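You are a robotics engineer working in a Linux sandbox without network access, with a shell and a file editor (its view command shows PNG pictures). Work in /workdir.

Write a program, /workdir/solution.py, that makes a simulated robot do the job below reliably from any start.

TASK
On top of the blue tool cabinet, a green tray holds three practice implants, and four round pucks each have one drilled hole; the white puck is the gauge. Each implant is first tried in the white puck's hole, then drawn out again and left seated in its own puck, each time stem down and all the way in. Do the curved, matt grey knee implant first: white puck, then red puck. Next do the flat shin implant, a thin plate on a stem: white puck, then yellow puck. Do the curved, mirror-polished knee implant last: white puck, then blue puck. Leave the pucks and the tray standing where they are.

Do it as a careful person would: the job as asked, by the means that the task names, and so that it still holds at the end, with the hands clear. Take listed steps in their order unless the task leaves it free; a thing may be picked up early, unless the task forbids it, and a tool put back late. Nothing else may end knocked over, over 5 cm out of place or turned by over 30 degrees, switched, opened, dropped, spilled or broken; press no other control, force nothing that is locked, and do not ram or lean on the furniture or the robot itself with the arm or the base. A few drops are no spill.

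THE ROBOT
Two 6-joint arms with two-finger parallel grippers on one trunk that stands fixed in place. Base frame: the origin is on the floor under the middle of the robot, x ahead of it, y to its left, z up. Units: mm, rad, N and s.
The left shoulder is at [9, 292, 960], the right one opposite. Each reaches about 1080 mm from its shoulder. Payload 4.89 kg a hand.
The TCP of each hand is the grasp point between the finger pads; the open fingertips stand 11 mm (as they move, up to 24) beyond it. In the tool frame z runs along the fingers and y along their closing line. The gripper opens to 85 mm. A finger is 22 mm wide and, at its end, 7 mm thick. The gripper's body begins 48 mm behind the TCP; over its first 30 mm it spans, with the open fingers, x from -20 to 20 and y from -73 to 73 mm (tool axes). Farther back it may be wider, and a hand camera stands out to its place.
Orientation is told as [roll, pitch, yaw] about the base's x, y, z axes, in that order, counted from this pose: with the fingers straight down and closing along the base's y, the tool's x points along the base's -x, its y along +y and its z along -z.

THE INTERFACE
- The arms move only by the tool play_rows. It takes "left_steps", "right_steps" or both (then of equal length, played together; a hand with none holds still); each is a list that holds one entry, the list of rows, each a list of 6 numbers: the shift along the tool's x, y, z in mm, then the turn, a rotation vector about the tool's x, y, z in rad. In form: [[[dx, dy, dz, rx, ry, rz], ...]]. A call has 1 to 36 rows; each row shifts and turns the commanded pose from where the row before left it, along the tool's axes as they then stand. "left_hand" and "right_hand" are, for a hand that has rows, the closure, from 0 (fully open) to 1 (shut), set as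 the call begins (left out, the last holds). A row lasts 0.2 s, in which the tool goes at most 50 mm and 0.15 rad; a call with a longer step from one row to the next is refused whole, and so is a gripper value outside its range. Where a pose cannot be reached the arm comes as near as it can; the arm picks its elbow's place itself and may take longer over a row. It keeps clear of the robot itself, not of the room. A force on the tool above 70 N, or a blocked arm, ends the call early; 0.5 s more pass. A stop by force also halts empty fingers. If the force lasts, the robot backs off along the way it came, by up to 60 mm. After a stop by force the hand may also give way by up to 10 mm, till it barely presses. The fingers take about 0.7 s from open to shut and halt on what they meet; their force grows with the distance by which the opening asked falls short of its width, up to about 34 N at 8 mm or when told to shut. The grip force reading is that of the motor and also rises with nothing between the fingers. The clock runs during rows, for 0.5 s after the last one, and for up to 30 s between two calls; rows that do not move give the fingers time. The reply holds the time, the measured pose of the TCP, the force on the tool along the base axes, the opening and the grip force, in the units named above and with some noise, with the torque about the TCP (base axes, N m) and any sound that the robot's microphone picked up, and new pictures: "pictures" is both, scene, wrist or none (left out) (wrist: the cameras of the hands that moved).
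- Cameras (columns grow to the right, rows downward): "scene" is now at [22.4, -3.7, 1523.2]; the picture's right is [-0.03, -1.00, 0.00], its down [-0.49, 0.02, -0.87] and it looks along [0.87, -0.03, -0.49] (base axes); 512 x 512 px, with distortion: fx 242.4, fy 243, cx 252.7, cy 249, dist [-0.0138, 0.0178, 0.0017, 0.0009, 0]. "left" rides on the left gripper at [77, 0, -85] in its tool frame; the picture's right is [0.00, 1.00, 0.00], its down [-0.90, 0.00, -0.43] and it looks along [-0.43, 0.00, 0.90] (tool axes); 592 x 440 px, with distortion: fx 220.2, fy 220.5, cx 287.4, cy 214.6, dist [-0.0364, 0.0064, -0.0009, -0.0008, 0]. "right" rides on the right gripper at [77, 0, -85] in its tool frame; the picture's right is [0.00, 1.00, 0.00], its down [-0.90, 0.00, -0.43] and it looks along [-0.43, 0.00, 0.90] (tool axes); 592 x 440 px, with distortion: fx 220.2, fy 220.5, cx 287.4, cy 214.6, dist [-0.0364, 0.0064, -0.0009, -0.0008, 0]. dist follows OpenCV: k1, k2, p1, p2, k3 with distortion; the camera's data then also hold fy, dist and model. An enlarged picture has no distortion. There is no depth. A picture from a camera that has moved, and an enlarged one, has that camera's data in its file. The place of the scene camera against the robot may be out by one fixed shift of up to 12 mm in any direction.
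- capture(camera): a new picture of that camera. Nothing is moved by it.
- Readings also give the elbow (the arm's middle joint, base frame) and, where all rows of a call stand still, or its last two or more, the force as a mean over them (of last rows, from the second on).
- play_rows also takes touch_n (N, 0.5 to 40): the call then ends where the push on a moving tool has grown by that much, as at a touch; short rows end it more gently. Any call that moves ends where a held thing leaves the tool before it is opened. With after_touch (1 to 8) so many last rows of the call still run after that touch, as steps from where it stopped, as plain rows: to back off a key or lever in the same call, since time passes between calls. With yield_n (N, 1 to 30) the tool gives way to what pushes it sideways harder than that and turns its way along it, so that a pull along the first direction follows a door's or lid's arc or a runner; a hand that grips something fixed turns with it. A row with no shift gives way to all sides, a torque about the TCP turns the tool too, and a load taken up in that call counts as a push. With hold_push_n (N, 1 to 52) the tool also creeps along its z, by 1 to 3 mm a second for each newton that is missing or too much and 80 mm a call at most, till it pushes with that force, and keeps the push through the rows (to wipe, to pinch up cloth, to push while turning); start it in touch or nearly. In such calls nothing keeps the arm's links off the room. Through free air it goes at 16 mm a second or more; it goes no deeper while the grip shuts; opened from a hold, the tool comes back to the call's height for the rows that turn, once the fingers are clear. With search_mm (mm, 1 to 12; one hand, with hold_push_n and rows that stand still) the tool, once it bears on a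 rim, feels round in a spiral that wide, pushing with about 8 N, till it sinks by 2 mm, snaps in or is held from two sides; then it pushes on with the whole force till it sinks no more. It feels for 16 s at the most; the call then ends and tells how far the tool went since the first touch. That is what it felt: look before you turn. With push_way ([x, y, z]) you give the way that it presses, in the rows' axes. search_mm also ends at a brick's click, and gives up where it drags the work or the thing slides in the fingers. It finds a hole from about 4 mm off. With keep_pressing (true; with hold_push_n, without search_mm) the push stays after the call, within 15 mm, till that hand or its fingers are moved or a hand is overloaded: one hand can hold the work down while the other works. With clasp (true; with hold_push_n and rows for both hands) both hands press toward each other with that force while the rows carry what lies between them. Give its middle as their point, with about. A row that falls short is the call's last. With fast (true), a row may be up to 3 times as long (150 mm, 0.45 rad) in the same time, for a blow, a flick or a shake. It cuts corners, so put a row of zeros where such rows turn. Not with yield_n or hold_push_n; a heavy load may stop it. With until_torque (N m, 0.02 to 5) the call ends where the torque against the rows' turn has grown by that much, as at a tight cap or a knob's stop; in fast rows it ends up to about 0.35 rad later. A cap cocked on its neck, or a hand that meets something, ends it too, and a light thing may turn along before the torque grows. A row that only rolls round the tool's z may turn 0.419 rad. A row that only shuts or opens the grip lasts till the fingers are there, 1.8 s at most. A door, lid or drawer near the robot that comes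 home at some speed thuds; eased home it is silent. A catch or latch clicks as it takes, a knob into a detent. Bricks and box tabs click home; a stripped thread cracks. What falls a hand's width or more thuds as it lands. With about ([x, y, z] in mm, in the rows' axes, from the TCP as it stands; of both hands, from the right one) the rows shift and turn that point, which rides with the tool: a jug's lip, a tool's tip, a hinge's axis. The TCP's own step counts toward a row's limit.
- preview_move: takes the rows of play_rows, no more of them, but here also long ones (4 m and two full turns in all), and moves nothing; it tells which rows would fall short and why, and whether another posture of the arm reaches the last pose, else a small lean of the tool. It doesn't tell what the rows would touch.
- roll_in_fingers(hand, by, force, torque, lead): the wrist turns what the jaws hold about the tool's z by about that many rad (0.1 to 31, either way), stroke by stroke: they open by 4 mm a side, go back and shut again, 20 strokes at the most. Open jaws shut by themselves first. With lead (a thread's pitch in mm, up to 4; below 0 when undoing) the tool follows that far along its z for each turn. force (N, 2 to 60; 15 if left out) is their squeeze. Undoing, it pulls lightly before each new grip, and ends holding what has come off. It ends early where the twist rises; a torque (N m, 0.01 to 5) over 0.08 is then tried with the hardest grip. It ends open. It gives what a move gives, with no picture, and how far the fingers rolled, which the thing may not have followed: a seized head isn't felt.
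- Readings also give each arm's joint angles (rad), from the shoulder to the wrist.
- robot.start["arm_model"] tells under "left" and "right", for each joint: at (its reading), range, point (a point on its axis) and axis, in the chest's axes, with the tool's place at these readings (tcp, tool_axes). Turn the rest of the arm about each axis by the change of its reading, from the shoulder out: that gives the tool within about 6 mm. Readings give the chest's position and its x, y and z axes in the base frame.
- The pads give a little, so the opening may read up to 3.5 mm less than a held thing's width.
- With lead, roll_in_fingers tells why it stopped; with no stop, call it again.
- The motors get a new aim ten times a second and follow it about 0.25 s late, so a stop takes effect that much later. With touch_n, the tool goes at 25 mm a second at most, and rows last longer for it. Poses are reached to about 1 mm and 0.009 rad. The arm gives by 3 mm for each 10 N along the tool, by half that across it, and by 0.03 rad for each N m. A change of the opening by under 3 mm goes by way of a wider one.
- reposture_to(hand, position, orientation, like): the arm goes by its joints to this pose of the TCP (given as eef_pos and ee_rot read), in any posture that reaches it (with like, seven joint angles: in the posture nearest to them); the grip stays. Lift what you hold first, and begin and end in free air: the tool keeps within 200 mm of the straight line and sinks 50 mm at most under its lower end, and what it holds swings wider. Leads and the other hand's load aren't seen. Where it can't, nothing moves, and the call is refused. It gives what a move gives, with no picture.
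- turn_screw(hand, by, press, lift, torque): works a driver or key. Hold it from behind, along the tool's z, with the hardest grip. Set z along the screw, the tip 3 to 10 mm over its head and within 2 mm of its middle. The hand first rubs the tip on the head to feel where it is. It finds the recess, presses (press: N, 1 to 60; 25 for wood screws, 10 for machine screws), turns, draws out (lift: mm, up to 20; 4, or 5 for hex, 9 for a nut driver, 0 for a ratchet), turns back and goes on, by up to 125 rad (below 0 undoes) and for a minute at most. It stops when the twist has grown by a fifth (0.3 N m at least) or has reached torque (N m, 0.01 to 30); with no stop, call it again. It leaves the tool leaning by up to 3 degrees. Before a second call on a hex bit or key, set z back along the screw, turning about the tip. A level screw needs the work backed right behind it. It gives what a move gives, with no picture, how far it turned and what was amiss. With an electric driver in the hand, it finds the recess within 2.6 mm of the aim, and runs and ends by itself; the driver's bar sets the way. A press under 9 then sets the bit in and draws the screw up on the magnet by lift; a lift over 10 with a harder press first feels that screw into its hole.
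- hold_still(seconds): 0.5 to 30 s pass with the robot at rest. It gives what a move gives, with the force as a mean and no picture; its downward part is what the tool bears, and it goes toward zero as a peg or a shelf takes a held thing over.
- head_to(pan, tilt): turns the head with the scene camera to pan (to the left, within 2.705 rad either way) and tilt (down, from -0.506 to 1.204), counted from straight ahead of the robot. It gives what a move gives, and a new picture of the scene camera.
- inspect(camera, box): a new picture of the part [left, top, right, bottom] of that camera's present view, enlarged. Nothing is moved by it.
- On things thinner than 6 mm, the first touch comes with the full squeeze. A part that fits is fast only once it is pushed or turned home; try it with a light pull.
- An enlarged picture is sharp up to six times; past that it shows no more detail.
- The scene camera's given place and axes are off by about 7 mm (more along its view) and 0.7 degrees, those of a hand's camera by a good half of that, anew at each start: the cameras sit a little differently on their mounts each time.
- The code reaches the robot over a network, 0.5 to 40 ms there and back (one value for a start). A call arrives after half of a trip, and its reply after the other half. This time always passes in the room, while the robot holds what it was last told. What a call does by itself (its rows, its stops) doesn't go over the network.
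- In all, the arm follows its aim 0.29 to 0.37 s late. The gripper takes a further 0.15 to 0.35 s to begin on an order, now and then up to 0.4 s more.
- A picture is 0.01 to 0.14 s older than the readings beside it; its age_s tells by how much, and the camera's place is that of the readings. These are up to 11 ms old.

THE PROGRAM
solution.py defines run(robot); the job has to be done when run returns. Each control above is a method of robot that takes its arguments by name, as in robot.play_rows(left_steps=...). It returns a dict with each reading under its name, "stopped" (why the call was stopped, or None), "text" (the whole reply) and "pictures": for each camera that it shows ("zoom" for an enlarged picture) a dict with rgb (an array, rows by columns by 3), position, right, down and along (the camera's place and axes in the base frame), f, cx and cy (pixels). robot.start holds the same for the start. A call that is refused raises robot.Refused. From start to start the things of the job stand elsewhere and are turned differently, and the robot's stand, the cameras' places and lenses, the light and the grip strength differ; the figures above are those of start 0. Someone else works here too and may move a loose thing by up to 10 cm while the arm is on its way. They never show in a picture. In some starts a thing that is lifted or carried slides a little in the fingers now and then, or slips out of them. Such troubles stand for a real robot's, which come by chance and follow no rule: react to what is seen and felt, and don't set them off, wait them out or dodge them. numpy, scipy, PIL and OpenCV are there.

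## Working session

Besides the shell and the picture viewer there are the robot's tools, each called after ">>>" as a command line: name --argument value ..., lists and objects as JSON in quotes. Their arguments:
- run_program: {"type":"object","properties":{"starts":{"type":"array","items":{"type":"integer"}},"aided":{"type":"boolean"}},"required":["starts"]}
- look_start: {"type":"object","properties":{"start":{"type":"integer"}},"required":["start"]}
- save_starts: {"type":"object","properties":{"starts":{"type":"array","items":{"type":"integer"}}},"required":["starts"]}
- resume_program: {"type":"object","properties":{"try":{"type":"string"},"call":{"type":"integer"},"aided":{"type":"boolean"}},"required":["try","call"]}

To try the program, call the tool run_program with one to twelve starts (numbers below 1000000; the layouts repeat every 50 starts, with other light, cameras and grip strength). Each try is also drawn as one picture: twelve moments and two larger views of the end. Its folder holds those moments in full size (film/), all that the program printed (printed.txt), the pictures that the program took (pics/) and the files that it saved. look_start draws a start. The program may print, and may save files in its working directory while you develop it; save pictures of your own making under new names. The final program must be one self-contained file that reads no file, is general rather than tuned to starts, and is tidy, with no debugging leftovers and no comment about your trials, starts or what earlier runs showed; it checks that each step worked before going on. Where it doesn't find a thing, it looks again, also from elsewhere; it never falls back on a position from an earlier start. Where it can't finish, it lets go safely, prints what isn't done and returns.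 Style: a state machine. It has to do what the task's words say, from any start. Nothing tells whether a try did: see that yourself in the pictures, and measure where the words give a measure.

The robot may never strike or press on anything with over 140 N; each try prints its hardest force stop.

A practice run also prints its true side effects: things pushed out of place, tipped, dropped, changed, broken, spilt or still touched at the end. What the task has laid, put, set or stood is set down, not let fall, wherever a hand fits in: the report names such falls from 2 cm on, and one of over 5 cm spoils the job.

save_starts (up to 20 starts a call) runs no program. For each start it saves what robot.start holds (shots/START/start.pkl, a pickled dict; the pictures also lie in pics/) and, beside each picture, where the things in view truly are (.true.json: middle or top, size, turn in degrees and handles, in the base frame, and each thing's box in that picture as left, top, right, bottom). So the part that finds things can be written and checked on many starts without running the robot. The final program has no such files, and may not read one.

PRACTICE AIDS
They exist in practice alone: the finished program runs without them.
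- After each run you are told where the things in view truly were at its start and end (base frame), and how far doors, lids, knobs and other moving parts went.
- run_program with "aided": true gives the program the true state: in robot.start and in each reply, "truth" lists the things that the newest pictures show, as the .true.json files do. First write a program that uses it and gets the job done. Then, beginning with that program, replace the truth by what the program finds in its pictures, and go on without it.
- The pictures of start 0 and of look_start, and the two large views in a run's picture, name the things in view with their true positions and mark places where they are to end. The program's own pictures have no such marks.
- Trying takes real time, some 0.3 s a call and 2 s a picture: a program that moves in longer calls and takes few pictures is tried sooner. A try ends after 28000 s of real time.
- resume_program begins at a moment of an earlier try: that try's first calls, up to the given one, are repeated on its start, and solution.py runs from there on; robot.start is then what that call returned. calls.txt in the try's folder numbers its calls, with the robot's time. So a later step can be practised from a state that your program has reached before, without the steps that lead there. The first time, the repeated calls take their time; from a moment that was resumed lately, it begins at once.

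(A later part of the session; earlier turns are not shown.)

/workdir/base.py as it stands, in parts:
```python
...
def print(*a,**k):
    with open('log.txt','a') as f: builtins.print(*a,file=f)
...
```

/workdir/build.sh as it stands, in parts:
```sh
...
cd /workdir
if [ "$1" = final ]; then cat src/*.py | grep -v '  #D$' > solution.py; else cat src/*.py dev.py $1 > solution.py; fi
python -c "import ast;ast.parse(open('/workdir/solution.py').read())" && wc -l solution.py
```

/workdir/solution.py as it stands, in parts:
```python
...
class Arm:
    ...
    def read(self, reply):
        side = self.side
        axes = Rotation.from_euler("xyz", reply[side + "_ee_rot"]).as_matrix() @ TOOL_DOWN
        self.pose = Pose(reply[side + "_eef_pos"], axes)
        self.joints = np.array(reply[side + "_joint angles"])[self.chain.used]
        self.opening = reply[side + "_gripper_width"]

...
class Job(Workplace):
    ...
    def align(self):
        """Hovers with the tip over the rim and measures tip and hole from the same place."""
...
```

View /workdir/tmp_end34.png

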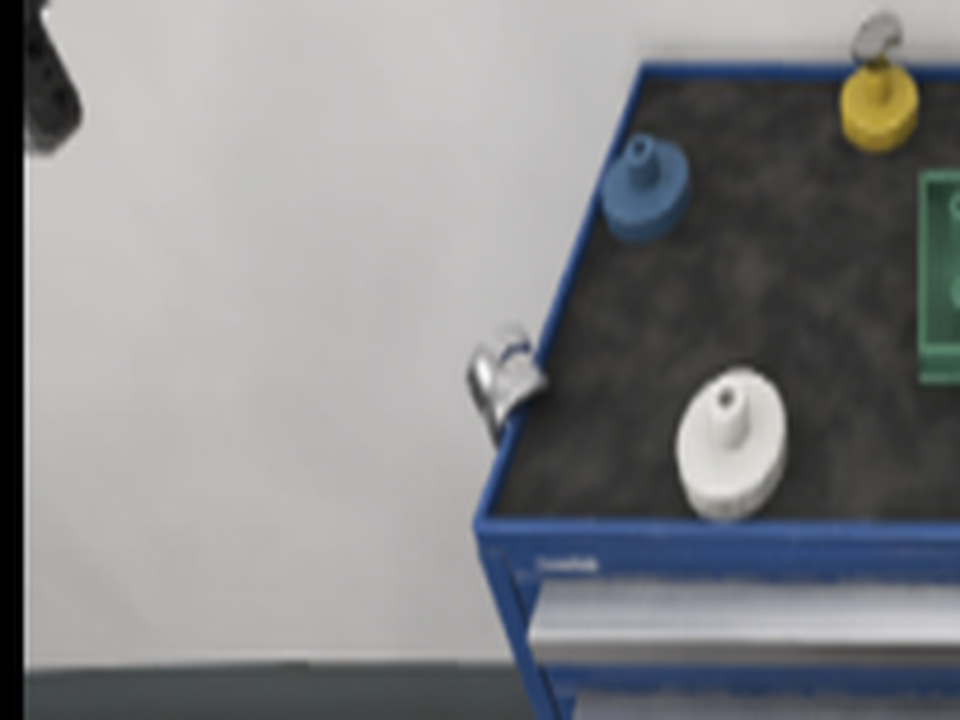

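View /workdir/tmp_m34.png

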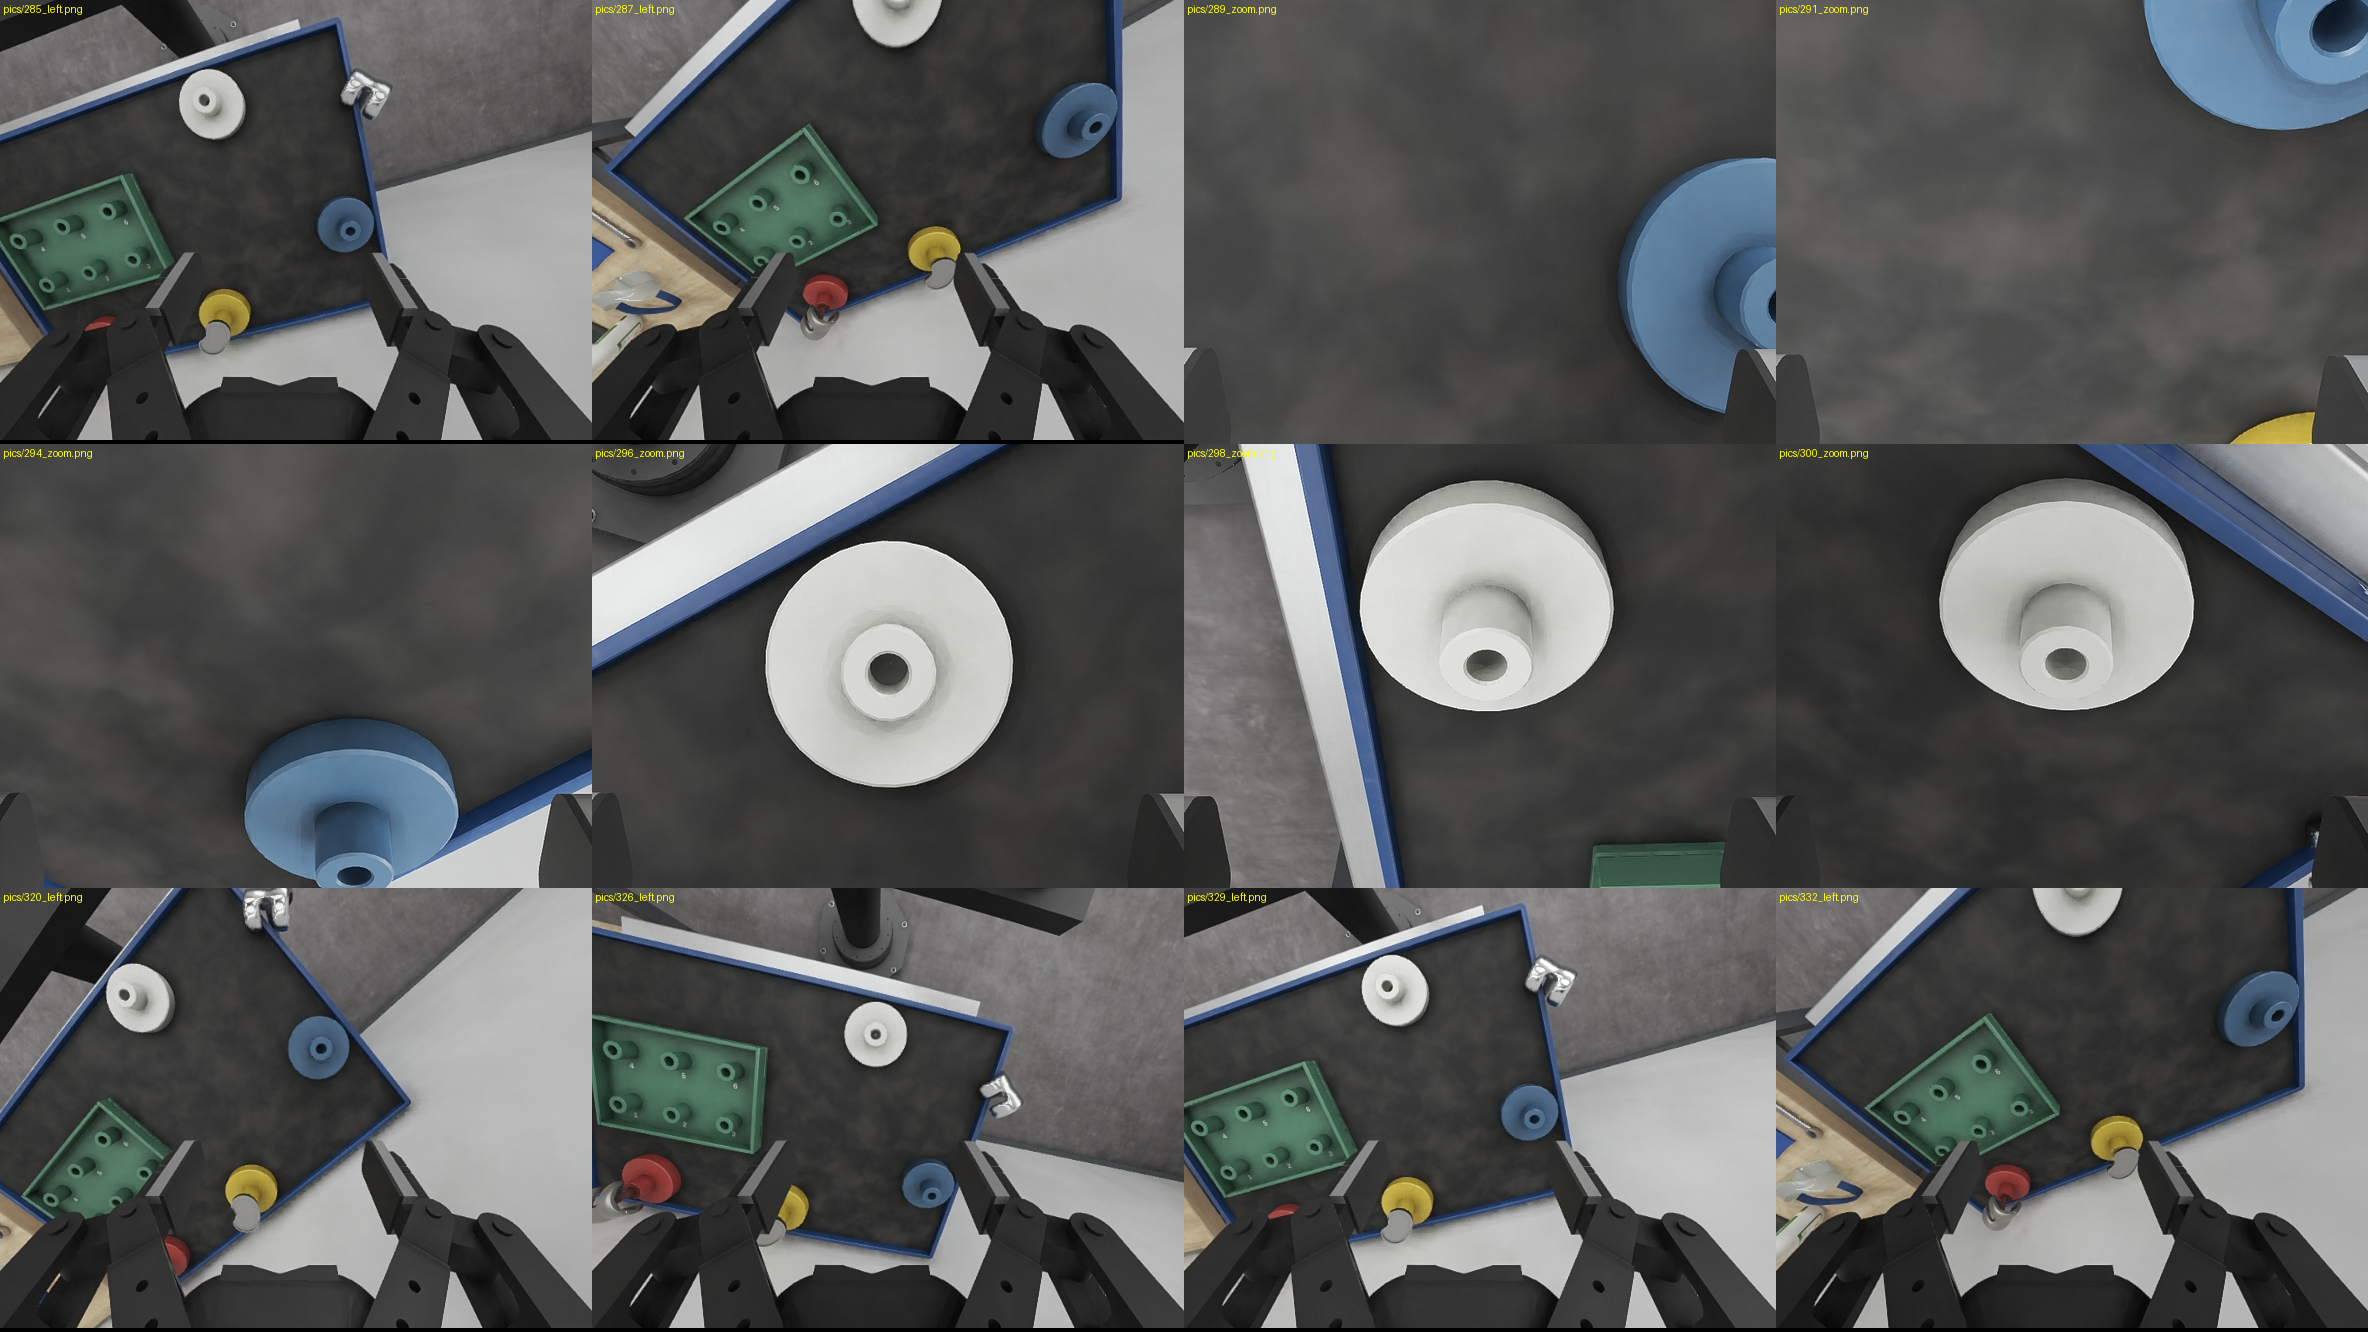

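```bash
cd /workdir && cat src/h_job.py | head -c 29000
```

```text
# ---------------------------------------------------------------- the workplace and the hands

FLAT_SLACK = (10, 10, 0.4, 0.002, 0.002, 0.1)
SEATED_SLACK = (2, 2, 1.0, 0.03, 0.03, 0.15)
LYING_SLACK = (6, 6, 6, 0.25, 0.25, 0.25)
HELD_SLACK = (4, 1.5, 4, 0.03, 0.15, 0.04)
WIDE, NARROW = (7, 5, 3, 2, 1.2, 0.7, 0.4), (2, 1.3, 0.8, 0.5, 0.4, 0.3)
SURE, LIKELY = 0.55, 0.42
EMPTY = 1.5
# Places on the cabinet's top to look over, as shares of its depth and width, and the side to look from.
LOOKOUTS = [(0.6, 0.5, 0), (0.7, 0.2, 0.5), (0.7, 0.8, -0.5), (0.35, 0.25, -0.6), (0.35, 0.75, 0.6)]


class Dropped(Exception):
    """The implant has left the fingers."""


class Hindered(Exception):
    """A step did not work out; it may be tried again after a fresh look."""


class Workplace:
    """What is known of the things on the cabinet, and the ways to move over them and look at them."""

    def __init__(self, robot):
        self.robot = robot
        self.arms = [Arm(robot, side) for side in ("left", "right")]
        puck, knee, shin = puck_solid(), knee_solid(), shin_solid()
        grips, boss_grips = knee_grips(knee), puck_grips(puck)
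        self.tray = Thing("tray", tray_solid(), "green", TRAY_HOLES)
        self.pucks = {colour: Thing(colour + " puck", puck, colour, PUCK_HOLES, boss_grips)
                      for colour in ("white", "red", "yellow", "blue")}
        self.holders = [self.tray, *self.pucks.values()]
        self.implants = {"matt knee": Thing("matt knee", knee, grips=grips, rests=KNEE_RESTS),
                         "shin": Thing("shin", shin, grips=shin_grips(shin), rests=SHIN_RESTS),
                         "polished knee": Thing("polished knee", knee, grips=grips, rests=KNEE_RESTS)}
        self.things = self.holders + list(self.implants.values())
        self.level, self.top = CABINET_HEIGHT, None
        self.arm, self.implant = self.arms[1], None
        self.grip = self.hold = None

    def terrain(self, without=None):
        """The obstacles; till work begins, each hole of the tray is taken to hold a tall implant."""
        things = [thing for thing in self.things if thing.pose and thing is not without]
        if self.tray.pose and not self.implant:
            things += [Thing("implant", self.implants["matt knee"].solid, pose=self.tray.pose @ upright(hole))
                       for hole in self.tray.holes]
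        return Terrain(self.top, self.level, things)

    def body(self):
        """Points of the working hand and of what it holds, in the tool's frame."""
        hand = hand_points(round(self.arm.opening))
        return np.vstack([hand, self.hold(self.implant.solid.skin[::5])]) if self.hold else hand

    def go(self, poses, **options):
        """Moves the working arm and returns whether a touch that was asked for ended the move."""
        stopped = self.arm.move(poses, **options)
        if stopped and TOUCHED not in stopped: log("   stopped:", stopped[:150], self.arm.force)  #D
        if self.hold:
            self.implant.pose = self.arm.pose @ self.hold
            if "left the tool" in (stopped or ""):
                self.arm.play([STILL] * 6)
            if self.arm.opening < EMPTY:
                self.hold = None
                raise Dropped(f"the {self.implant.name} has left the fingers")
        if stopped and TOUCHED not in stopped:
            raise Hindered(stopped)
        return bool(stopped)

    def steer(self, point, target, tolerance):
        """Brings a point of the tool's frame to the target, making up for the slack in the joints."""
        for gain in (0.85, 0.8, 0.7, 0.6, 0.6):
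            miss = target - self.arm.pose(point)
            log("   steer", miss.round(2))  #D
            if np.linalg.norm(miss * (1, 1, 0.3)) < tolerance:
                break
            self.go(self.arm.aim.shifted(miss * gain), rest=1)

    def travel(self, end):
        """Takes the working arm over everything to the pose; False if it can't get there."""
        arm, terrain = self.arm, self.terrain(self.implant if self.hold else None)
        way = (terrain.low_route if self.hold else terrain.route)(arm, arm.joints, arm.aim, end, self.body(), 0.06)
        if way:
            arm.parked = False
            self.go(way[0], step=30 if self.hold else 45, rest=1)
        return bool(way)

    def park(self):
        """Takes the working arm out of the other's way."""
        arm = self.arm
        rest = Pose([330, np.sign(arm.shoulder[1]) * 470, self.level + 330], leaning(0, 0))
        if not arm.parked and not self.travel(rest):
            arm.move(arm.drawn_up(arm.aim, max(0, self.level + 300 - arm.aim.p[2]), 0.7))
            arm.reposture(rest)
        if arm.pose.gap(rest)[0] > 40:
            raise Hindered(f"the {arm.side} arm does not get out of the way")
        arm.parked = True

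    def use(self, arm):
        if arm is not self.arm:
            self.park()
            self.arm = arm

    def use_nearest(self, place):
        self.use(min(self.arms, key=lambda arm: np.linalg.norm(place - arm.shoulder) + 80 * arm.parked))

    def view_from(self, target, distance, slant, swing):
        """Brings the camera to look at the target from about that side; False if no such place is free."""
        terrain, outward = self.terrain(self.implant if self.hold else None), heading(target - self.arm.shoulder)
        for farther, share, steeper in itertools.product((0, 50, 100), (1, 0.5, 0), (0, 0.3, 0.6)):
            pose = viewpoint(target, distance + farther, min(slant + steeper, 1.1), outward + share * swing)
            if self.arm.strain(pose) < 1.5 and terrain.crowding(pose.raised(-20)(self.body())) == 0 and self.travel(pose):
                return True
        return False

    def place(self, holder, pose):
        """Notes where a tray or puck stands, and with it the implants in its holes."""
        for implant in self.implants.values():
            if implant.holder is holder:
                implant.pose = pose @ holder.pose.inverse() @ implant.pose
        holder.pose = pose

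    def refit(self, holder, views, starts, reaches=WIDE):
        """Fits a tray or puck from each start in turn till one fits well; False if the views bear none out."""
        trial, best, pose = Thing(holder.name, holder.solid), 0.0, None
        scene = [thing for thing in self.things if thing is not holder]
        slack, sure = (FLAT_SLACK, SURE - 0.05) if holder is self.tray else (FLAT_SLACK[:5] + (0.001,), SURE)
        for trial.pose in starts:
            agreement = trial.fit(views, scene, slack, reaches)
            log("   refit", holder.name, trial.pose.p.round(2), round(agreement, 2)); show(holder.name, views, [trial], scene)  #D
            if agreement > max(best, sure if views[0].grain(trial.middle) < 1 else LIKELY):
                best, pose = agreement, trial.pose
            if best > sure + 0.05:
                break
        if pose:
            self.place(holder, pose)
        return bool(pose)

    def spot(self, holder, view):
        return self.refit(holder, [view], ColourMap(view, self.level).likely_poses(holder, self.top))

    def take_stock(self, view, measure_top=False):
        """Notes where the view shows the tray and the pucks, and returns those that it shows."""
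        colours, found = ColourMap(view, self.level), []
        top = colours.cabinet() if measure_top else None
        self.top = self.top if top is None else top
        for holder in self.holders if self.top is not None else ():
            starts = [holder.pose] if holder.pose else []
            if not starts or np.mean(view.shows(holder.surface)) > 0.7:
                if self.refit(holder, [view], colours.likely_poses(holder, self.top) + starts):
                    found.append(holder)
        return found

    def lookouts(self):
        return [(np.r_[self.top[0] + (depth, width) * (self.top[1] - self.top[0]), self.level + 30], swing)
                for depth, width, swing in LOOKOUTS]

    def look_over(self, place, swing):
        """A picture from high over the place, or None."""
        if not self.hold:
            self.use_nearest(place)
        return self.arm.picture() if self.view_from(place, 340, 0.25, swing) else None

    def sight(self, holder):
        """Finds a tray or puck exactly, looking round if it isn't where it was; False if it isn't seen."""
        def close():
            return self.refit(holder, [self.arm.close_up(holder.surface, 12)], [holder.pose.at_height(self.level)])

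        def wide():
            return self.spot(holder, self.arm.picture()) and close()

        return close() or wide() or any(self.view_from(holder.middle, 300, slant, swing) and wide()
                                        for slant, swing in ((0.5, 0), (0.7, 0.8), (0.7, -0.8)))

    def held_view(self):
        return self.arm.close_up(np.vstack([self.implant.surface, self.implant.pose.p]), 12)

    def sight_held(self, earlier=None):
        """Measures how the implant sits in the fingers; False if the picture doesn't tell."""
        tool, implant, view = self.arm.pose, self.implant, self.held_view()
        expected, fits = tool @ self.hold, []
        if earlier:
            view.pair_with(earlier)
        for angle, reaches, bonus in ((0, NARROW[1:], 0.02), (0, (4, 3) + NARROW, 0), (-0.09, NARROW, 0), (0.09, NARROW, 0)):
            implant.pose = expected.nudged(np.r_[0, 0, 0, angle * tool.R[:, 1]], expected(49 * UP))
            fits.append((implant.fit([view], self.things, HELD_SLACK, reaches, tool) + bonus, implant.pose))
        if fits[0][0] < 0.64:
            slid = [expected.nudged(np.r_[-drop * UP, angle * tool.R[:, 1]], tool.p)
                    for drop in (0, 7, 14) for angle in np.arange(-5, 6) * 0.15]
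            turns = all_turns()[np.sum(all_turns() * expected.R, (1, 2)) > 1 + 2 * np.cos(0.8)]
            matches = matching_poses(implant.solid, [view], expected(implant.solid.centre), turns, 20)
            fits += [best_pose(implant, [view], self.things, slid, HELD_SLACK, tool),
                     best_pose(implant, [view], self.things, matches, LYING_SLACK)]
            log("   held search", [round(f[0], 2) for f in fits])  #D
        agreement, pose = max(fits, key=lambda pair: pair[0])
        implant.pose = pose; change = (tool.inverse() @ pose); log("   held", round(agreement, 2), "tip in tool", change.p.round(2), "moved", (change.p - self.hold.p).round(2), turn_vector(change.R @ self.hold.R.T).round(3), "w", self.arm.opening); show("held", [view], [implant], self.things)  #D
        implant.pose = pose if agreement > LIKELY else expected
        self.hold = tool.inverse() @ implant.pose
        return agreement > LIKELY

    def sight_resting(self):
        """Whether the working hand's camera sees the implant where it should be; its pose is refined."""
        implant, before = self.implant, self.implant.pose
        view = self.arm.close_up(implant.surface, 12)
        if implant.holder:
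            agreement = implant.fit([view], self.things, SEATED_SLACK, (3,) + NARROW, Pose(before.p))
        else:
            agreement = implant.fit([view], self.things, (0.4, 0.4, 0.2, 0.01, 0.01, 0.01), NARROW[1:])
        log("   resting", round(agreement, 2), implant.pose.p.round(2), "moved", (implant.pose.p - before.p).round(2), turn_vector(implant.pose.R @ before.R.T).round(3)); show("resting", [view], [implant], self.things)  #D
        if agreement < LIKELY:
            implant.pose = before
        return agreement >= LIKELY

    def holder_of(self, implant):
        """The tray or puck in whose hole the implant stands all the way in, or None."""
        for holder in self.holders:
            gaps = (holder.pose(holder.holes) - implant.pose.p) / (6, 6, 3)
            if np.linalg.norm(gaps, axis=1).min() < 1 and implant.pose.R[2, 2] > np.cos(0.15):
                return holder
        return None

    def examine(self, place):
        """Looks at a place from three sides and takes what lies there for the implant, if it fits."""
        implant, views, masks = self.implant, [], []
        self.use_nearest(place)
        grid = np.stack(np.meshgrid(np.arange(-45, 46, 3), np.arange(-45, 46, 3), np.arange(9, 70, 3)), -1)
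        for slant, swing in ((0.1, 0), (0.7, -1.1), (0.7, 1.1)):
            if self.view_from(place, 230, slant, swing):
                views.append(self.arm.close_up(place[None], 72))
                masks.append(stray_metal(views[-1], self.things, self.top, self.level))
                places = grid + np.r_[place[:2], self.level]
                metal = metal_places(views, masks, places) - 1e-4 * np.linalg.norm(places - place, axis=-1)
                place = places[np.unravel_index(metal.argmax(), metal.shape)]
        if len(views) < 2:
            return False
        keep_case(self, views, place)  #D
        near = [holder for holder in self.holders if np.linalg.norm(holder.middle - place) < holder.solid.radius + 50]
        for holder in near:
            if not self.refit(holder, views, [holder.pose], WIDE[2:]):
                self.sight(holder)
        for other in self.implants.values():
            if other.holder and np.linalg.norm(other.middle - place) < 100:
                hole = min(other.holder.holes, key=lambda hole: np.linalg.norm(other.holder.pose(hole) - other.pose.p))
                agreement, pose = seated_poses(other, other.holder, hole, views, self.things)
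                other.pose = pose if agreement > max(LIKELY, other.agreement(views, self.things)) else other.pose
        matches = matching_poses(implant.solid, views, place, all_turns(), 30)
        fits = [best_pose(implant, views, self.things, matches, LYING_SLACK)]
        fits += [seated_poses(implant, holder, hole, views, self.things) for holder in near for hole in holder.holes
                 if np.linalg.norm((holder.pose(hole) - place)[:2]) < 35]
        agreement, implant.pose = max(fits, key=lambda pair: pair[0])
        log("   examine", place, [round(f[0], 2) for f in fits], "middle", implant.middle.round(1), "axis", implant.pose.R[:, 2].round(2), "y", implant.pose.R[:, 1].round(2)); show("examine", views, [implant], self.things)  #D
        middle = implant.middle
        on_top = np.all(middle > np.r_[self.top[0] + 15, self.level]) and np.all(middle[:2] < self.top[1] - 15)
        others = [other.middle for other in self.implants.values() if other.pose and other is not implant]
        if agreement > LIKELY and on_top and np.linalg.norm(others - middle, axis=1).min() > 25:
            implant.holder = self.holder_of(implant)
        else:
            implant.pose = None
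        return bool(implant.pose)

    def suspects(self, view):
        """The places where the view shows stray metal, the most first."""
        places = ColourMap(view, self.level).places + 15 * UP
        metal = metal_places([view], [stray_metal(view, self.things, self.top, self.level)], places)
        log("   over"); show("over", [view], self.things, self.things)  #D
        for _ in range(2):
            place = places[np.unravel_index(metal.argmax(), metal.shape)]
            log("   metal", place, metal.max())  #D
            if metal.max() > 0.1:
                yield place
            metal[np.linalg.norm(places - place, axis=-1) < 60] = 0


# ---------------------------------------------------------------- the job

STEPS = [("matt knee", "white"), ("matt knee", "red"), ("shin", "white"), ("shin", "yellow"),
         ("polished knee", "white"), ("polished knee", "blue")]
PATIENCE = 12
KNOCKED_FAR = 30.0
# The distance, slant and swing from which a hand's camera looks at the gauge puck to be calibrated.
GAUGE_VIEWS = [(270, 0.5, 0), (170, 0.9, -0.9), (170, 0.1, 0), (190, 0.9, 0.9)]


def likeliest_hole(misses, sight):
    """How far beside the place seen the hole most likely is, after the tip has met the rim at these misses.

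    A camera errs most along its line of sight, and the height of the touches tells by how much.
    """
    places = np.stack(np.meshgrid(*[np.linspace(-6, 6, 49)] * 2), -1)
    centre = 0.8 * sight[:2] / sight[2] * np.mean([miss[2] - HOLE_DEPTH for miss in misses] or [0])
    chance = (1 + np.sum((places - centre) ** 2, -1) / 2) ** -2
    for miss in misses:
        chance *= 1 - 0.85 * np.exp(-(np.linalg.norm(places - miss[:2], axis=-1) / 1.1) ** 4)
    chance = cv2.GaussianBlur(chance, (0, 0), 2.5)
    return np.r_[places[np.unravel_index(chance.argmax(), chance.shape)], 0]


class Job(Workplace):
    """The state machine: each state is a method that returns the next one."""

    def __init__(self, robot):
        super().__init__(robot)
        self.steps, self.setbacks, self.touches, self.tried_rests = list(STEPS), 0, [], []
        self.puck = self.goal = self.straight_in = self.last_place = self.homes = None

    def run(self):
        state = self.survey
        while state:
            log("==", state.__name__, self.steps[:1], self.arm.side)  #D
            try:
                state = state()
            except (Dropped, Hindered, self.robot.Refused, ValueError, cv2.error) as trouble:
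                print(f"{state.__name__}: {trouble}")
                log("!!", state.__name__, trouble)  #D
                state = self.after_trouble(state, trouble)
        for name, colour in self.steps:
            print(f"Not done: the {name} into the {colour} puck.")

    def after_trouble(self, state, trouble):
        self.setbacks += 1
        if isinstance(trouble, Dropped) and self.homes is None:
            self.homes = [(puck, puck.pose.p) for puck in self.pucks.values()]
        if state == self.finish:
            return self.finish if self.setbacks <= PATIENCE + 4 else None
        if not self.steps:
            return self.tidy
        if self.setbacks > PATIENCE:
            return self.lay_down if self.hold and state != self.lay_down else self.finish
        if not self.implant:
            return self.overview if all(arm.calibrated for arm in self.arms) else self.survey
        if self.hold:
            return self.carry if self.setbacks % 4 else self.lay_down
        return self.search

    def survey(self):
        """Finds the cabinet's top, the tray and the pucks roughly: from the head, else with the hands' cameras."""
        for arm in self.arms:
            self.use(arm)
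        self.park()
        needed = {self.tray, self.pucks["white"]}
        for pan, tilt in ((0.0, 0.65), (0.3, 0.5), (-0.3, 0.8)):
            needed -= set(self.take_stock(View(self.robot.head_to(pan=pan, tilt=tilt)["pictures"]["scene"]), True))
            if not needed:
                return self.calibrate
        for arm in self.arms:
            self.use(arm)
            self.travel(Pose([380, arm.shoulder[1] / 4, self.level + 330], leaning(0, 0)))
            needed -= set(self.take_stock(arm.picture(), True))
            if not needed:
                return self.calibrate
        raise Hindered("not in sight: " + ", ".join(holder.name for holder in needed))

    def calibrate(self):
        """Finds how each hand's camera sits on its mount, from several views of the gauge puck."""
        gauge = self.pucks["white"]
        for arm in self.arms:
            if arm.calibrated:
                continue
            self.use(arm)
            for place, swing in [(gauge.middle, 0)] + self.lookouts():
                if self.view_from(place, 270, 0.5, swing) and gauge in self.take_stock(arm.picture(), True):
                    break
                gauge.pose = None
            else:
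                raise Hindered("the white puck is not in sight")
            views = [arm.close_up(gauge.surface, 16) for distance, slant, swing in GAUGE_VIEWS
                     if self.view_from(gauge.middle, distance, slant, swing + 0.3 * np.sin(self.setbacks))]
            gauge.fit(views, self.things, (15, 15, 10, 0.001, 0.001, 0.001), (7, 5, 4) + WIDE[2:] + NARROW[3:], arm=arm)
            log("   calib", arm.side, gauge.pose.p.round(2), arm.mount_error.p.round(2), np.degrees(turn_vector(arm.mount_error.R)).round(2), [round(gauge.agreement([v], self.things), 2) for v in views], self.top[0]); show("calib", views, [gauge], self.things)  #D
            if len(views) < 3 or min(gauge.agreement([view], self.things) for view in views) < SURE:
                arm.mount_error = Pose()
                raise Hindered("the views of the white puck disagree")
            arm.calibrated, self.level = True, gauge.pose.p[2]
        return self.overview

    def overview(self):
        """Finds the cabinet's top, the tray and all the pucks with the hands' cameras."""
        needed = set(self.holders)
        for count, (place, swing) in enumerate(self.lookouts()):
            view = self.look_over(place, swing)
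            needed -= set(self.take_stock(view, count == 0) if view else ())
            log("   overview", self.top[0], [h.name for h in needed])  #D
            if not needed:
                return self.identify
        names = ", ".join(holder.name for holder in needed)
        for holder in needed:
            holder.pose = None
        raise Hindered("not in sight: " + names)

    def identify(self):
        """Tells the three implants in the tray apart: by shape, and the two knees by their gloss."""
        tray, views = self.tray, []
        self.use_nearest(tray.middle)
        for slant, swing in ((0.5, -0.4), (0.1, 0.3)):
            if self.view_from(tray.middle, 310, slant, swing + 0.6 * np.sin(self.setbacks)) and (views or self.sight(tray)):
                views.append(self.arm.close_up(np.vstack([tray.surface, tray.surface + 50 * UP]), 0))
        if not views or not self.refit(tray, views, [tray.pose]):
            raise Hindered("the tray is not in sight")
        holes, found = list(tray.holes), []
        for implant, count in ((self.implants["matt knee"], 2), (self.implants["shin"], 1)):
            fits = [(*seated_poses(implant, tray, hole, views, self.holders), hole) for hole in holes]
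            fits.sort(key=lambda fit: -fit[0])
            log("   ident", implant.name, [(round(f[0], 2), f[2][:2]) for f in fits])  #D
            if fits[count - 1][0] < 1.25 * fits[count][0]:
                raise Hindered("an implant is not seen in the tray")
            for _, pose, hole in fits[:count]:
                holes.remove(hole)
                found.append(pose)
        matt, shin, polished = self.implants.values()
        matt.pose, polished.pose, shin.pose = found
        log("   glitter", glitter(matt, views), glitter(polished, views))  #D
        if glitter(matt, views) > glitter(polished, views):
            matt.pose, polished.pose = polished.pose, matt.pose
        matt.holder = shin.holder = polished.holder = tray
        show("ident", views, self.things, self.things)  #D
        return self.plan

    def seats(self):
        """The implant's poses in the puck's hole."""
        floor = self.puck.pose(self.puck.holes[0])
        return Goals([(0.0, upright(floor, yaw)) for yaw in np.arange(36) * np.pi / 18], aimed=True)

    def rests(self):
        """Poses in which the implant may be laid on the mat for a better grip; at worst stem up, or tilted as it is."""
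        implant, terrain, choices, last_resorts = self.implant, self.terrain(self.implant), [], set()
        solid, poor_rests = implant.solid, [(4, X * np.pi), (6, turn_vector(implant.pose.R))]
        for (crowding, place), (cost, tilt), yaw in itertools.product(
                terrain.free_places(), implant.rests + poor_rests, np.arange(16) * np.pi / 8):
            axes = turn(UP * yaw) @ turn(tilt)
            pose = Pose(place - axes @ solid.middle, axes)
            pose = pose.raised(self.level - pose(solid.skin)[:, 2].min())
            repeats = sum(far < 60 and angle < 0.6 for far, angle in map(pose.gap, self.tried_rests))
            choices.append((crowding + cost + repeats + 0.5 * (axes[0, 2] + 0.3) ** 2, pose))
            if cost >= 4:
                last_resorts.add(pose)

        def later_cost(goal):
            """A cost if no grip would take it on to the puck, should it settle a little turned either way."""
            outcomes = [Thing(implant.name, solid, grips=implant.grips, pose=Pose(goal.p, turn(UP * yaw) @ goal.R))
                        for yaw in (-0.15, 0.15) if goal not in last_resorts]
            return sum(0.6 for laid in outcomes if not terrain.best_grasp(self.arms, laid, self.seats(), 100))

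        return Goals(choices, later_cost=later_cost)

    def plan(self):
        """Chooses the arm and the grip: straight to the puck if that can be, else to lay the implant down better."""
        while self.steps and self.implants[self.steps[0][0]].holder is self.pucks[self.steps[0][1]]:
            print("The {} is seated in the {} puck.".format(*self.steps.pop(0)))
            self.setbacks, self.tried_rests = 0, []
        if not self.steps:
            return self.tidy
        self.implant, self.puck = self.implants[self.steps[0][0]], self.pucks[self.steps[0][1]]
        terrain = self.terrain(self.implant)
        found = self.straight_in = terrain.best_grasp(self.arms, self.implant, self.seats())
        found = found or terrain.best_grasp(self.arms, self.implant, self.rests(), 0.4)
        if not found:
            return self.nudge
        arm, self.grip = found
        log("   plan", arm.side, "direct" if self.straight_in else "lay down", self.grip.tool.p.round(1), self.grip.tool.R[:, 2].round(2), self.grip.width, self.grip.gape, round(self.grip.cost, 2), "way", (self.implant.pose.R @ self.grip.tool.R[:, 2]).round(2))  #D
        self.use(arm)
        return self.approach

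    def approach(self):
        """Brings the open hand before the implant and looks whether that is still there."""
        self.implant.tried_grips.append(self.grip)
        self.arm.grip(self.grip.gape)
        if not self.travel(backed_off(self.implant.pose @ self.grip.tool)):
            raise Hindered(f"the {self.implant.name} is out of reach")
        if not self.sight_resting():
            raise Hindered(f"the {self.implant.name} is not where it was")
        return self.grasp

    def grasp(self):
        """Goes in along the fingers, shuts them and checks the width."""
        arm, implant, grip = self.arm, self.implant, self.grip
        tool = implant.pose @ grip.tool
        met = self.go([backed_off(tool, 40), tool], step=4, rest=1, touch_n=5)
        if not met or arm.pose.gap(tool)[0] < 3:
            if not met:
                self.steer(np.zeros(3), tool.p, 1.0)
            arm.grip(0)
            log("   gripped", met, arm.opening, arm.force)  #D
            if arm.opening > EMPTY and abs(arm.opening - grip.width) < 5:
                self.hold = arm.pose.inverse() @ implant.pose
                return self.lift if self.steps else self.slide
            arm.grip(grip.gape)
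        log("   failed at", (arm.pose.p - tool.p).round(1), arm.force); show("failed", [arm.close_up(implant.surface, 20)], self.things, self.things)  #D
        self.go(backed_off(tool), step=15)
        raise Hindered(f"the fingers did not get hold of the {implant.name} as planned")

    def lift(self):
        """Draws the implant straight up and measures how it sits in the fingers."""
        self.implant.holder, self.implant.tried_grips = None, []
        self.go(self.arm.aim.raised(LIFT), step=8, rest=1)
        log("   lifted", self.arm.opening, self.arm.force)  #D
        self.sight_held()
        return self.carry if self.straight_in else self.lay_down

    def choose_goal(self, goals):
        arm, terrain = self.arm, self.terrain(self.implant)
        found = terrain.best_goal(arm, arm.joints, arm.aim, self.hold.inverse(), self.grip.width, goals, self.body())
        self.goal = found and found[1]
        return self.goal

    def tool_at(self, height):
        """The tool's pose that has the implant that far over its goal."""
        return self.goal.raised(height) @ self.hold.inverse()

    def check_upright(self):
        if self.implant.pose.gap(self.goal)[1] > 0.2:
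            raise Hindered(f"the {self.implant.name} has slid in the fingers")

    def carry(self):
        """Takes the implant over the puck's hole and looks whether the puck is still there."""
        if not self.choose_goal(self.seats()) or not self.travel(self.tool_at(HOVER)):
            return self.lay_down
        if not self.sight(self.puck):
            raise Hindered(f"the {self.puck.name} is not in sight")
        hole = self.puck.pose(self.puck.holes[0])
        if np.linalg.norm(hole - self.goal.p) > 20:
            return self.carry
        self.goal.p, self.touches = hole, []
        self.sight_held()
        self.check_upright()
        return self.align

    def align(self):
        """Hovers with the tip over the rim and measures tip and hole from the same place."""
        implant, puck, earlier = self.implant, self.puck, None
        for height in (19, 6):
            if self.go(self.tool_at(HOLE_D
```

```bash
cd /workdir; python - <<'E'
s=open('solution.py').read()
i=s.index('    def align(self):')
print(s[i:])
print('=======')
print(s[:3000])
E
```

```text
    def align(self):
        """Hovers with the tip over the rim and measures tip and hole from the same place."""
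        implant, puck, earlier = self.implant, self.puck, None
        for height in (19, 6):
            if self.go(self.tool_at(HOLE_DEPTH + height), step=5, rest=1, touch_n=5):
                raise Hindered(f"the {implant.name} met something over the {puck.name}")
            earlier = earlier or self.held_view()
        if not self.sight_held(earlier):
            raise Hindered(f"the {implant.name} is not seen in the fingers")
        self.check_upright()
        if not self.refit(puck, [self.arm.close_up(puck.surface, 5)], [puck.pose], NARROW):
            raise Hindered(f"the {puck.name} is not where it was")
        self.goal.p = puck.pose(puck.holes[0])
        self.go(self.tool_at(HOLE_DEPTH + 4), step=5, rest=1, touch_n=5)
        return self.insert

    def insert(self):
        """Lowers the stem till it touches; if that is short of the hole's floor, lifts it and tries a little aside."""
        arm, implant, floor = self.arm, self.implant, self.goal.p
        misses = [miss for miss in (tool(self.hold.p) - floor for tool in self.touches) if abs(miss[2] - HOLE_DEPTH) < 4]
        aside = likeliest_hole(misses, floor + UP * HOLE_DEPTH - arm.camera().p)
        self.steer(self.hold.p, floor + aside + UP * (HOLE_DEPTH + 3), 0.4)
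        height = implant.pose.p[2] - floor[2]
        levels = np.r_[height - 1:HOLE_DEPTH - 4:-1, HOLE_DEPTH - 6:3:-3, 3:-5:-1]
        self.go([arm.aim.raised(level - height) for level in levels], touch_n=3)
        short = implant.pose.p[2] - floor[2]
        if short < 3 and self.puck.agreement([arm.close_up(self.puck.surface, 5)], self.things, 2.0) > LIKELY:
            return self.release
        self.touches.append(arm.pose)
        self.go(arm.aim.raised(HOLE_DEPTH + 5 - short), step=5)
        if len(self.touches) > 14:
            raise Hindered(f"the stem does not enter the {self.puck.name}")
        return self.align if len(self.touches) % 6 == 2 or short < HOLE_DEPTH - 4 else self.insert

    def let_go(self):
        self.arm.grip(self.grip.width + LET_GO)
        self.hold = None
        self.go(backed_off(self.arm.aim), step=15, rest=1)

    def release(self):
        """Lets go, draws back and looks whether the implant stands all the way in."""
        implant = self.implant
        self.let_go()
        implant.holder, implant.pose = self.puck, upright(self.goal.p, heading(implant.pose.R[:, 0]))
        implant.holder = self.holder_of(implant) if self.sight_resting() else None
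        if implant.holder is not self.puck:
            raise Hindered(f"the {implant.name} is not seen seated in the {self.puck.name}")
        return self.plan

    def lay_down(self):
        """Sets the implant down on the mat, so that it can be taken with a better grip."""
        if self.choose_goal(self.rests()) and self.travel(self.tool_at(HOVER)):
            self.tried_rests.append(self.goal)
            self.sight_held()
        self.set_down()
        self.setbacks += 1
        return self.search if self.setbacks <= PATIENCE else self.finish

    def set_down(self):
        """Lowers the held implant till it touches, and lets go."""
        height = self.implant.surface[:, 2].min() - self.level
        self.go([self.arm.aim.raised(level - height) for level in np.r_[height:8:-4, 8:-9:-1.5]], touch_n=3)
        self.let_go()

    def nudge(self):
        """Pushes an implant that no grip takes a little way into more open room, with the shut fingertips."""
        self.use_nearest(self.implant.middle)
        self.arm.grip(0)
        pushes = self.terrain(self.implant).pushes(self.arm, self.implant)
        for start, end in pushes[self.setbacks % 3:] + pushes:
            if self.travel(start.raised(40)):
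                if not self.go(start, step=5, touch_n=5):
                    self.go(end, step=5, touch_n=6)
                self.go([start, start.raised(40)], step=10)
                break
        raise Hindered(f"no grip took the {self.implant.name} where it lay")

    def search(self):
        """Finds the implant again: first where it last was, then all over the cabinet's top."""
        implant = self.implant
        if implant.pose:
            self.last_place = np.r_[implant.middle[:2], self.level + 30]
        implant.pose = implant.holder = None
        self.arm.grip(FULL_OPENING)
        for count, (place, swing) in enumerate([(self.last_place, 0)] + self.lookouts()):
            view = self.look_over(place, swing)
            if view:
                self.take_stock(view)
                if any(map(self.examine, self.suspects(view))):
                    return self.plan
            if count == 1 and any(map(self.examine, (self.last_place, self.pucks["white"].middle + 25 * UP))):
                return self.plan
        self.setbacks += PATIENCE // 2
        raise Hindered(f"the {implant.name} is not to be found")

    def tidy(self):
        """After a fall, looks at each puck and what stands in it, and plans to slide it back if it was knocked far."""
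        if not self.homes:
            return self.finish
        puck, home = self.homes.pop()
        handle = next((implant for implant in self.implants.values() if implant.holder is puck), puck)
        self.puck, self.implant = puck, handle
        self.use_nearest(puck.middle)
        if not self.view_from(puck.middle, 240, 0.5, 0) or not self.sight(puck):
            raise Hindered(f"the {puck.name} is not in sight")
        if handle is not puck and not (self.sight_resting() and self.holder_of(handle)):
            self.steps.append((handle.name, puck.colour))
            raise Hindered(f"the {handle.name} is not seen seated in the {puck.name}")
        way_back = (home - puck.pose.p) * (1, 1, 0)
        if np.linalg.norm(way_back) < KNOCKED_FAR:
            return self.tidy
        self.goal = handle.pose.shifted(way_back)
        found = len(handle.tried_grips) < 3 and self.terrain(handle).best_grasp(self.arms, handle, Goals([(0, self.goal)]))
        if not found:
            raise Hindered(f"the {puck.name} stays out of place")
        arm, self.grip = found
        self.use(arm)
        self.homes.append((puck, home))
        return self.approach

    def slide(self):
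        """Slides the puck back to its place, by its boss or by the implant that stands in it."""
        start, end, self.hold = self.arm.pose, self.tool_at(0), None
        try:
            self.go(end, step=4, rest=1, touch_n=8)
        finally:
            self.place(self.puck, self.puck.pose.shifted((self.arm.pose.p - start.p) * (1, 1, 0)))
            self.let_go()
        return self.tidy

    def finish(self):
        """Lets go of what is still held and takes the hand clear."""
        if self.hold:
            self.set_down()
        self.park()
        return None


def run(robot):
    Job(robot).run()

=======
"""Tries each practice implant in the white gauge puck, then leaves it seated in its own puck.

Things are found by colour and measured by fitting their shapes to the edges in the cameras' pictures.
The state machine is the class Job, at the end:

    at first     survey > calibrate > overview > identify
    each step    plan > approach > grasp > lift > carry > align > insert > release
    on trouble   search (find the implant again), lay_down (for a better grip), nudge (into open room)
    at last      tidy and slide (if a fall has knocked a puck aside) > finish
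"""

import functools
import itertools

import cv2
import numpy as np
from scipy import ndimage
from scipy.spatial.transform import Rotation

# ---------------------------------------------------------------- geometry

UP = np.array([0.0, 0.0, 1.0])
TOOL_DOWN = np.diag([-1.0, 1.0, -1.0])


def unit(v):
    v = np.asarray(v, float)
    return v / np.maximum(np.linalg.norm(v, axis=-1, keepdims=True), 1e-12)


def turn(vector):
    return cv2.Rodrigues(np.asarray(vector, float))[0]


def turn_vector(matrix):
    return Rotation.from_matrix(matrix).as_rotvec()


class Pose:
    """A rigid placement: axes R (as columns) and origin p."""

    def __init__(self, p=(0, 0, 0), R=None):
        self.p = np.array(p, float)
        self.R = np.eye(3) if R is None else np.array(R, float)

    def __matmul__(self, other):
        return Pose(self.p + self.R @ other.p, self.R @ other.R)

    def __call__(self, points):
        return np.asarray(points, float) @ self.R.T + self.p

    def inverse(self):
        return Pose(-self.R.T @ self.p, self.R.T)

    def shifted(self, shift):
        return Pose(self.p + shift, self.R)

    def raised(self, height):
        return self.shifted(UP * height)

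    def at_height(self, z):
        return self.raised(z - self.p[2])

    def nudged(self, step, about):
        """Shifted by step[:3] and turned by step[3:] about the given point."""
        R = turn(step[3:])
        return Pose(about + R @ (self.p - about) + step[:3], R @ self.R)

    def gap(self, other):
        cosine = (np.trace(self.R.T @ other.R) - 1) / 2
        return np.linalg.norm(self.p - other.p), np.arccos(np.clip(cosine, -1, 1))

    def toward(self, other, share):
        swing = turn_vector(self.R.T @ other.R)
        return Pose(self.p + share * (other.p - self.p), self.R @ turn(share * swing))


def upright(p, yaw=0.0):
    return Pose(p, turn(UP * yaw))


def leaning(lean, yaw):
    """Tool axes with the fingers tipped forward by lean, forward being the heading yaw."""
    return turn(UP * yaw) @ turn([0, -lean, 0]) @ TOOL_DOWN


def heading(vector):
    return np.arctan2(vector[1], vector[0])


# ---------------------------------------------------------------- the arms

CAMERA_TILT = 0.444
CAMERA_MOUNT = Pose([77, 0, -85], turn([0, -CAMERA_TILT, 0]) @ turn(UP * np.pi / 2))
FULL_OPENING = 85.0
STILL = [0.0] * 6
TOUCHED = "row's line"
WRIST_FOLD = 2.65
BALL = unit([way for way in itertoo
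```

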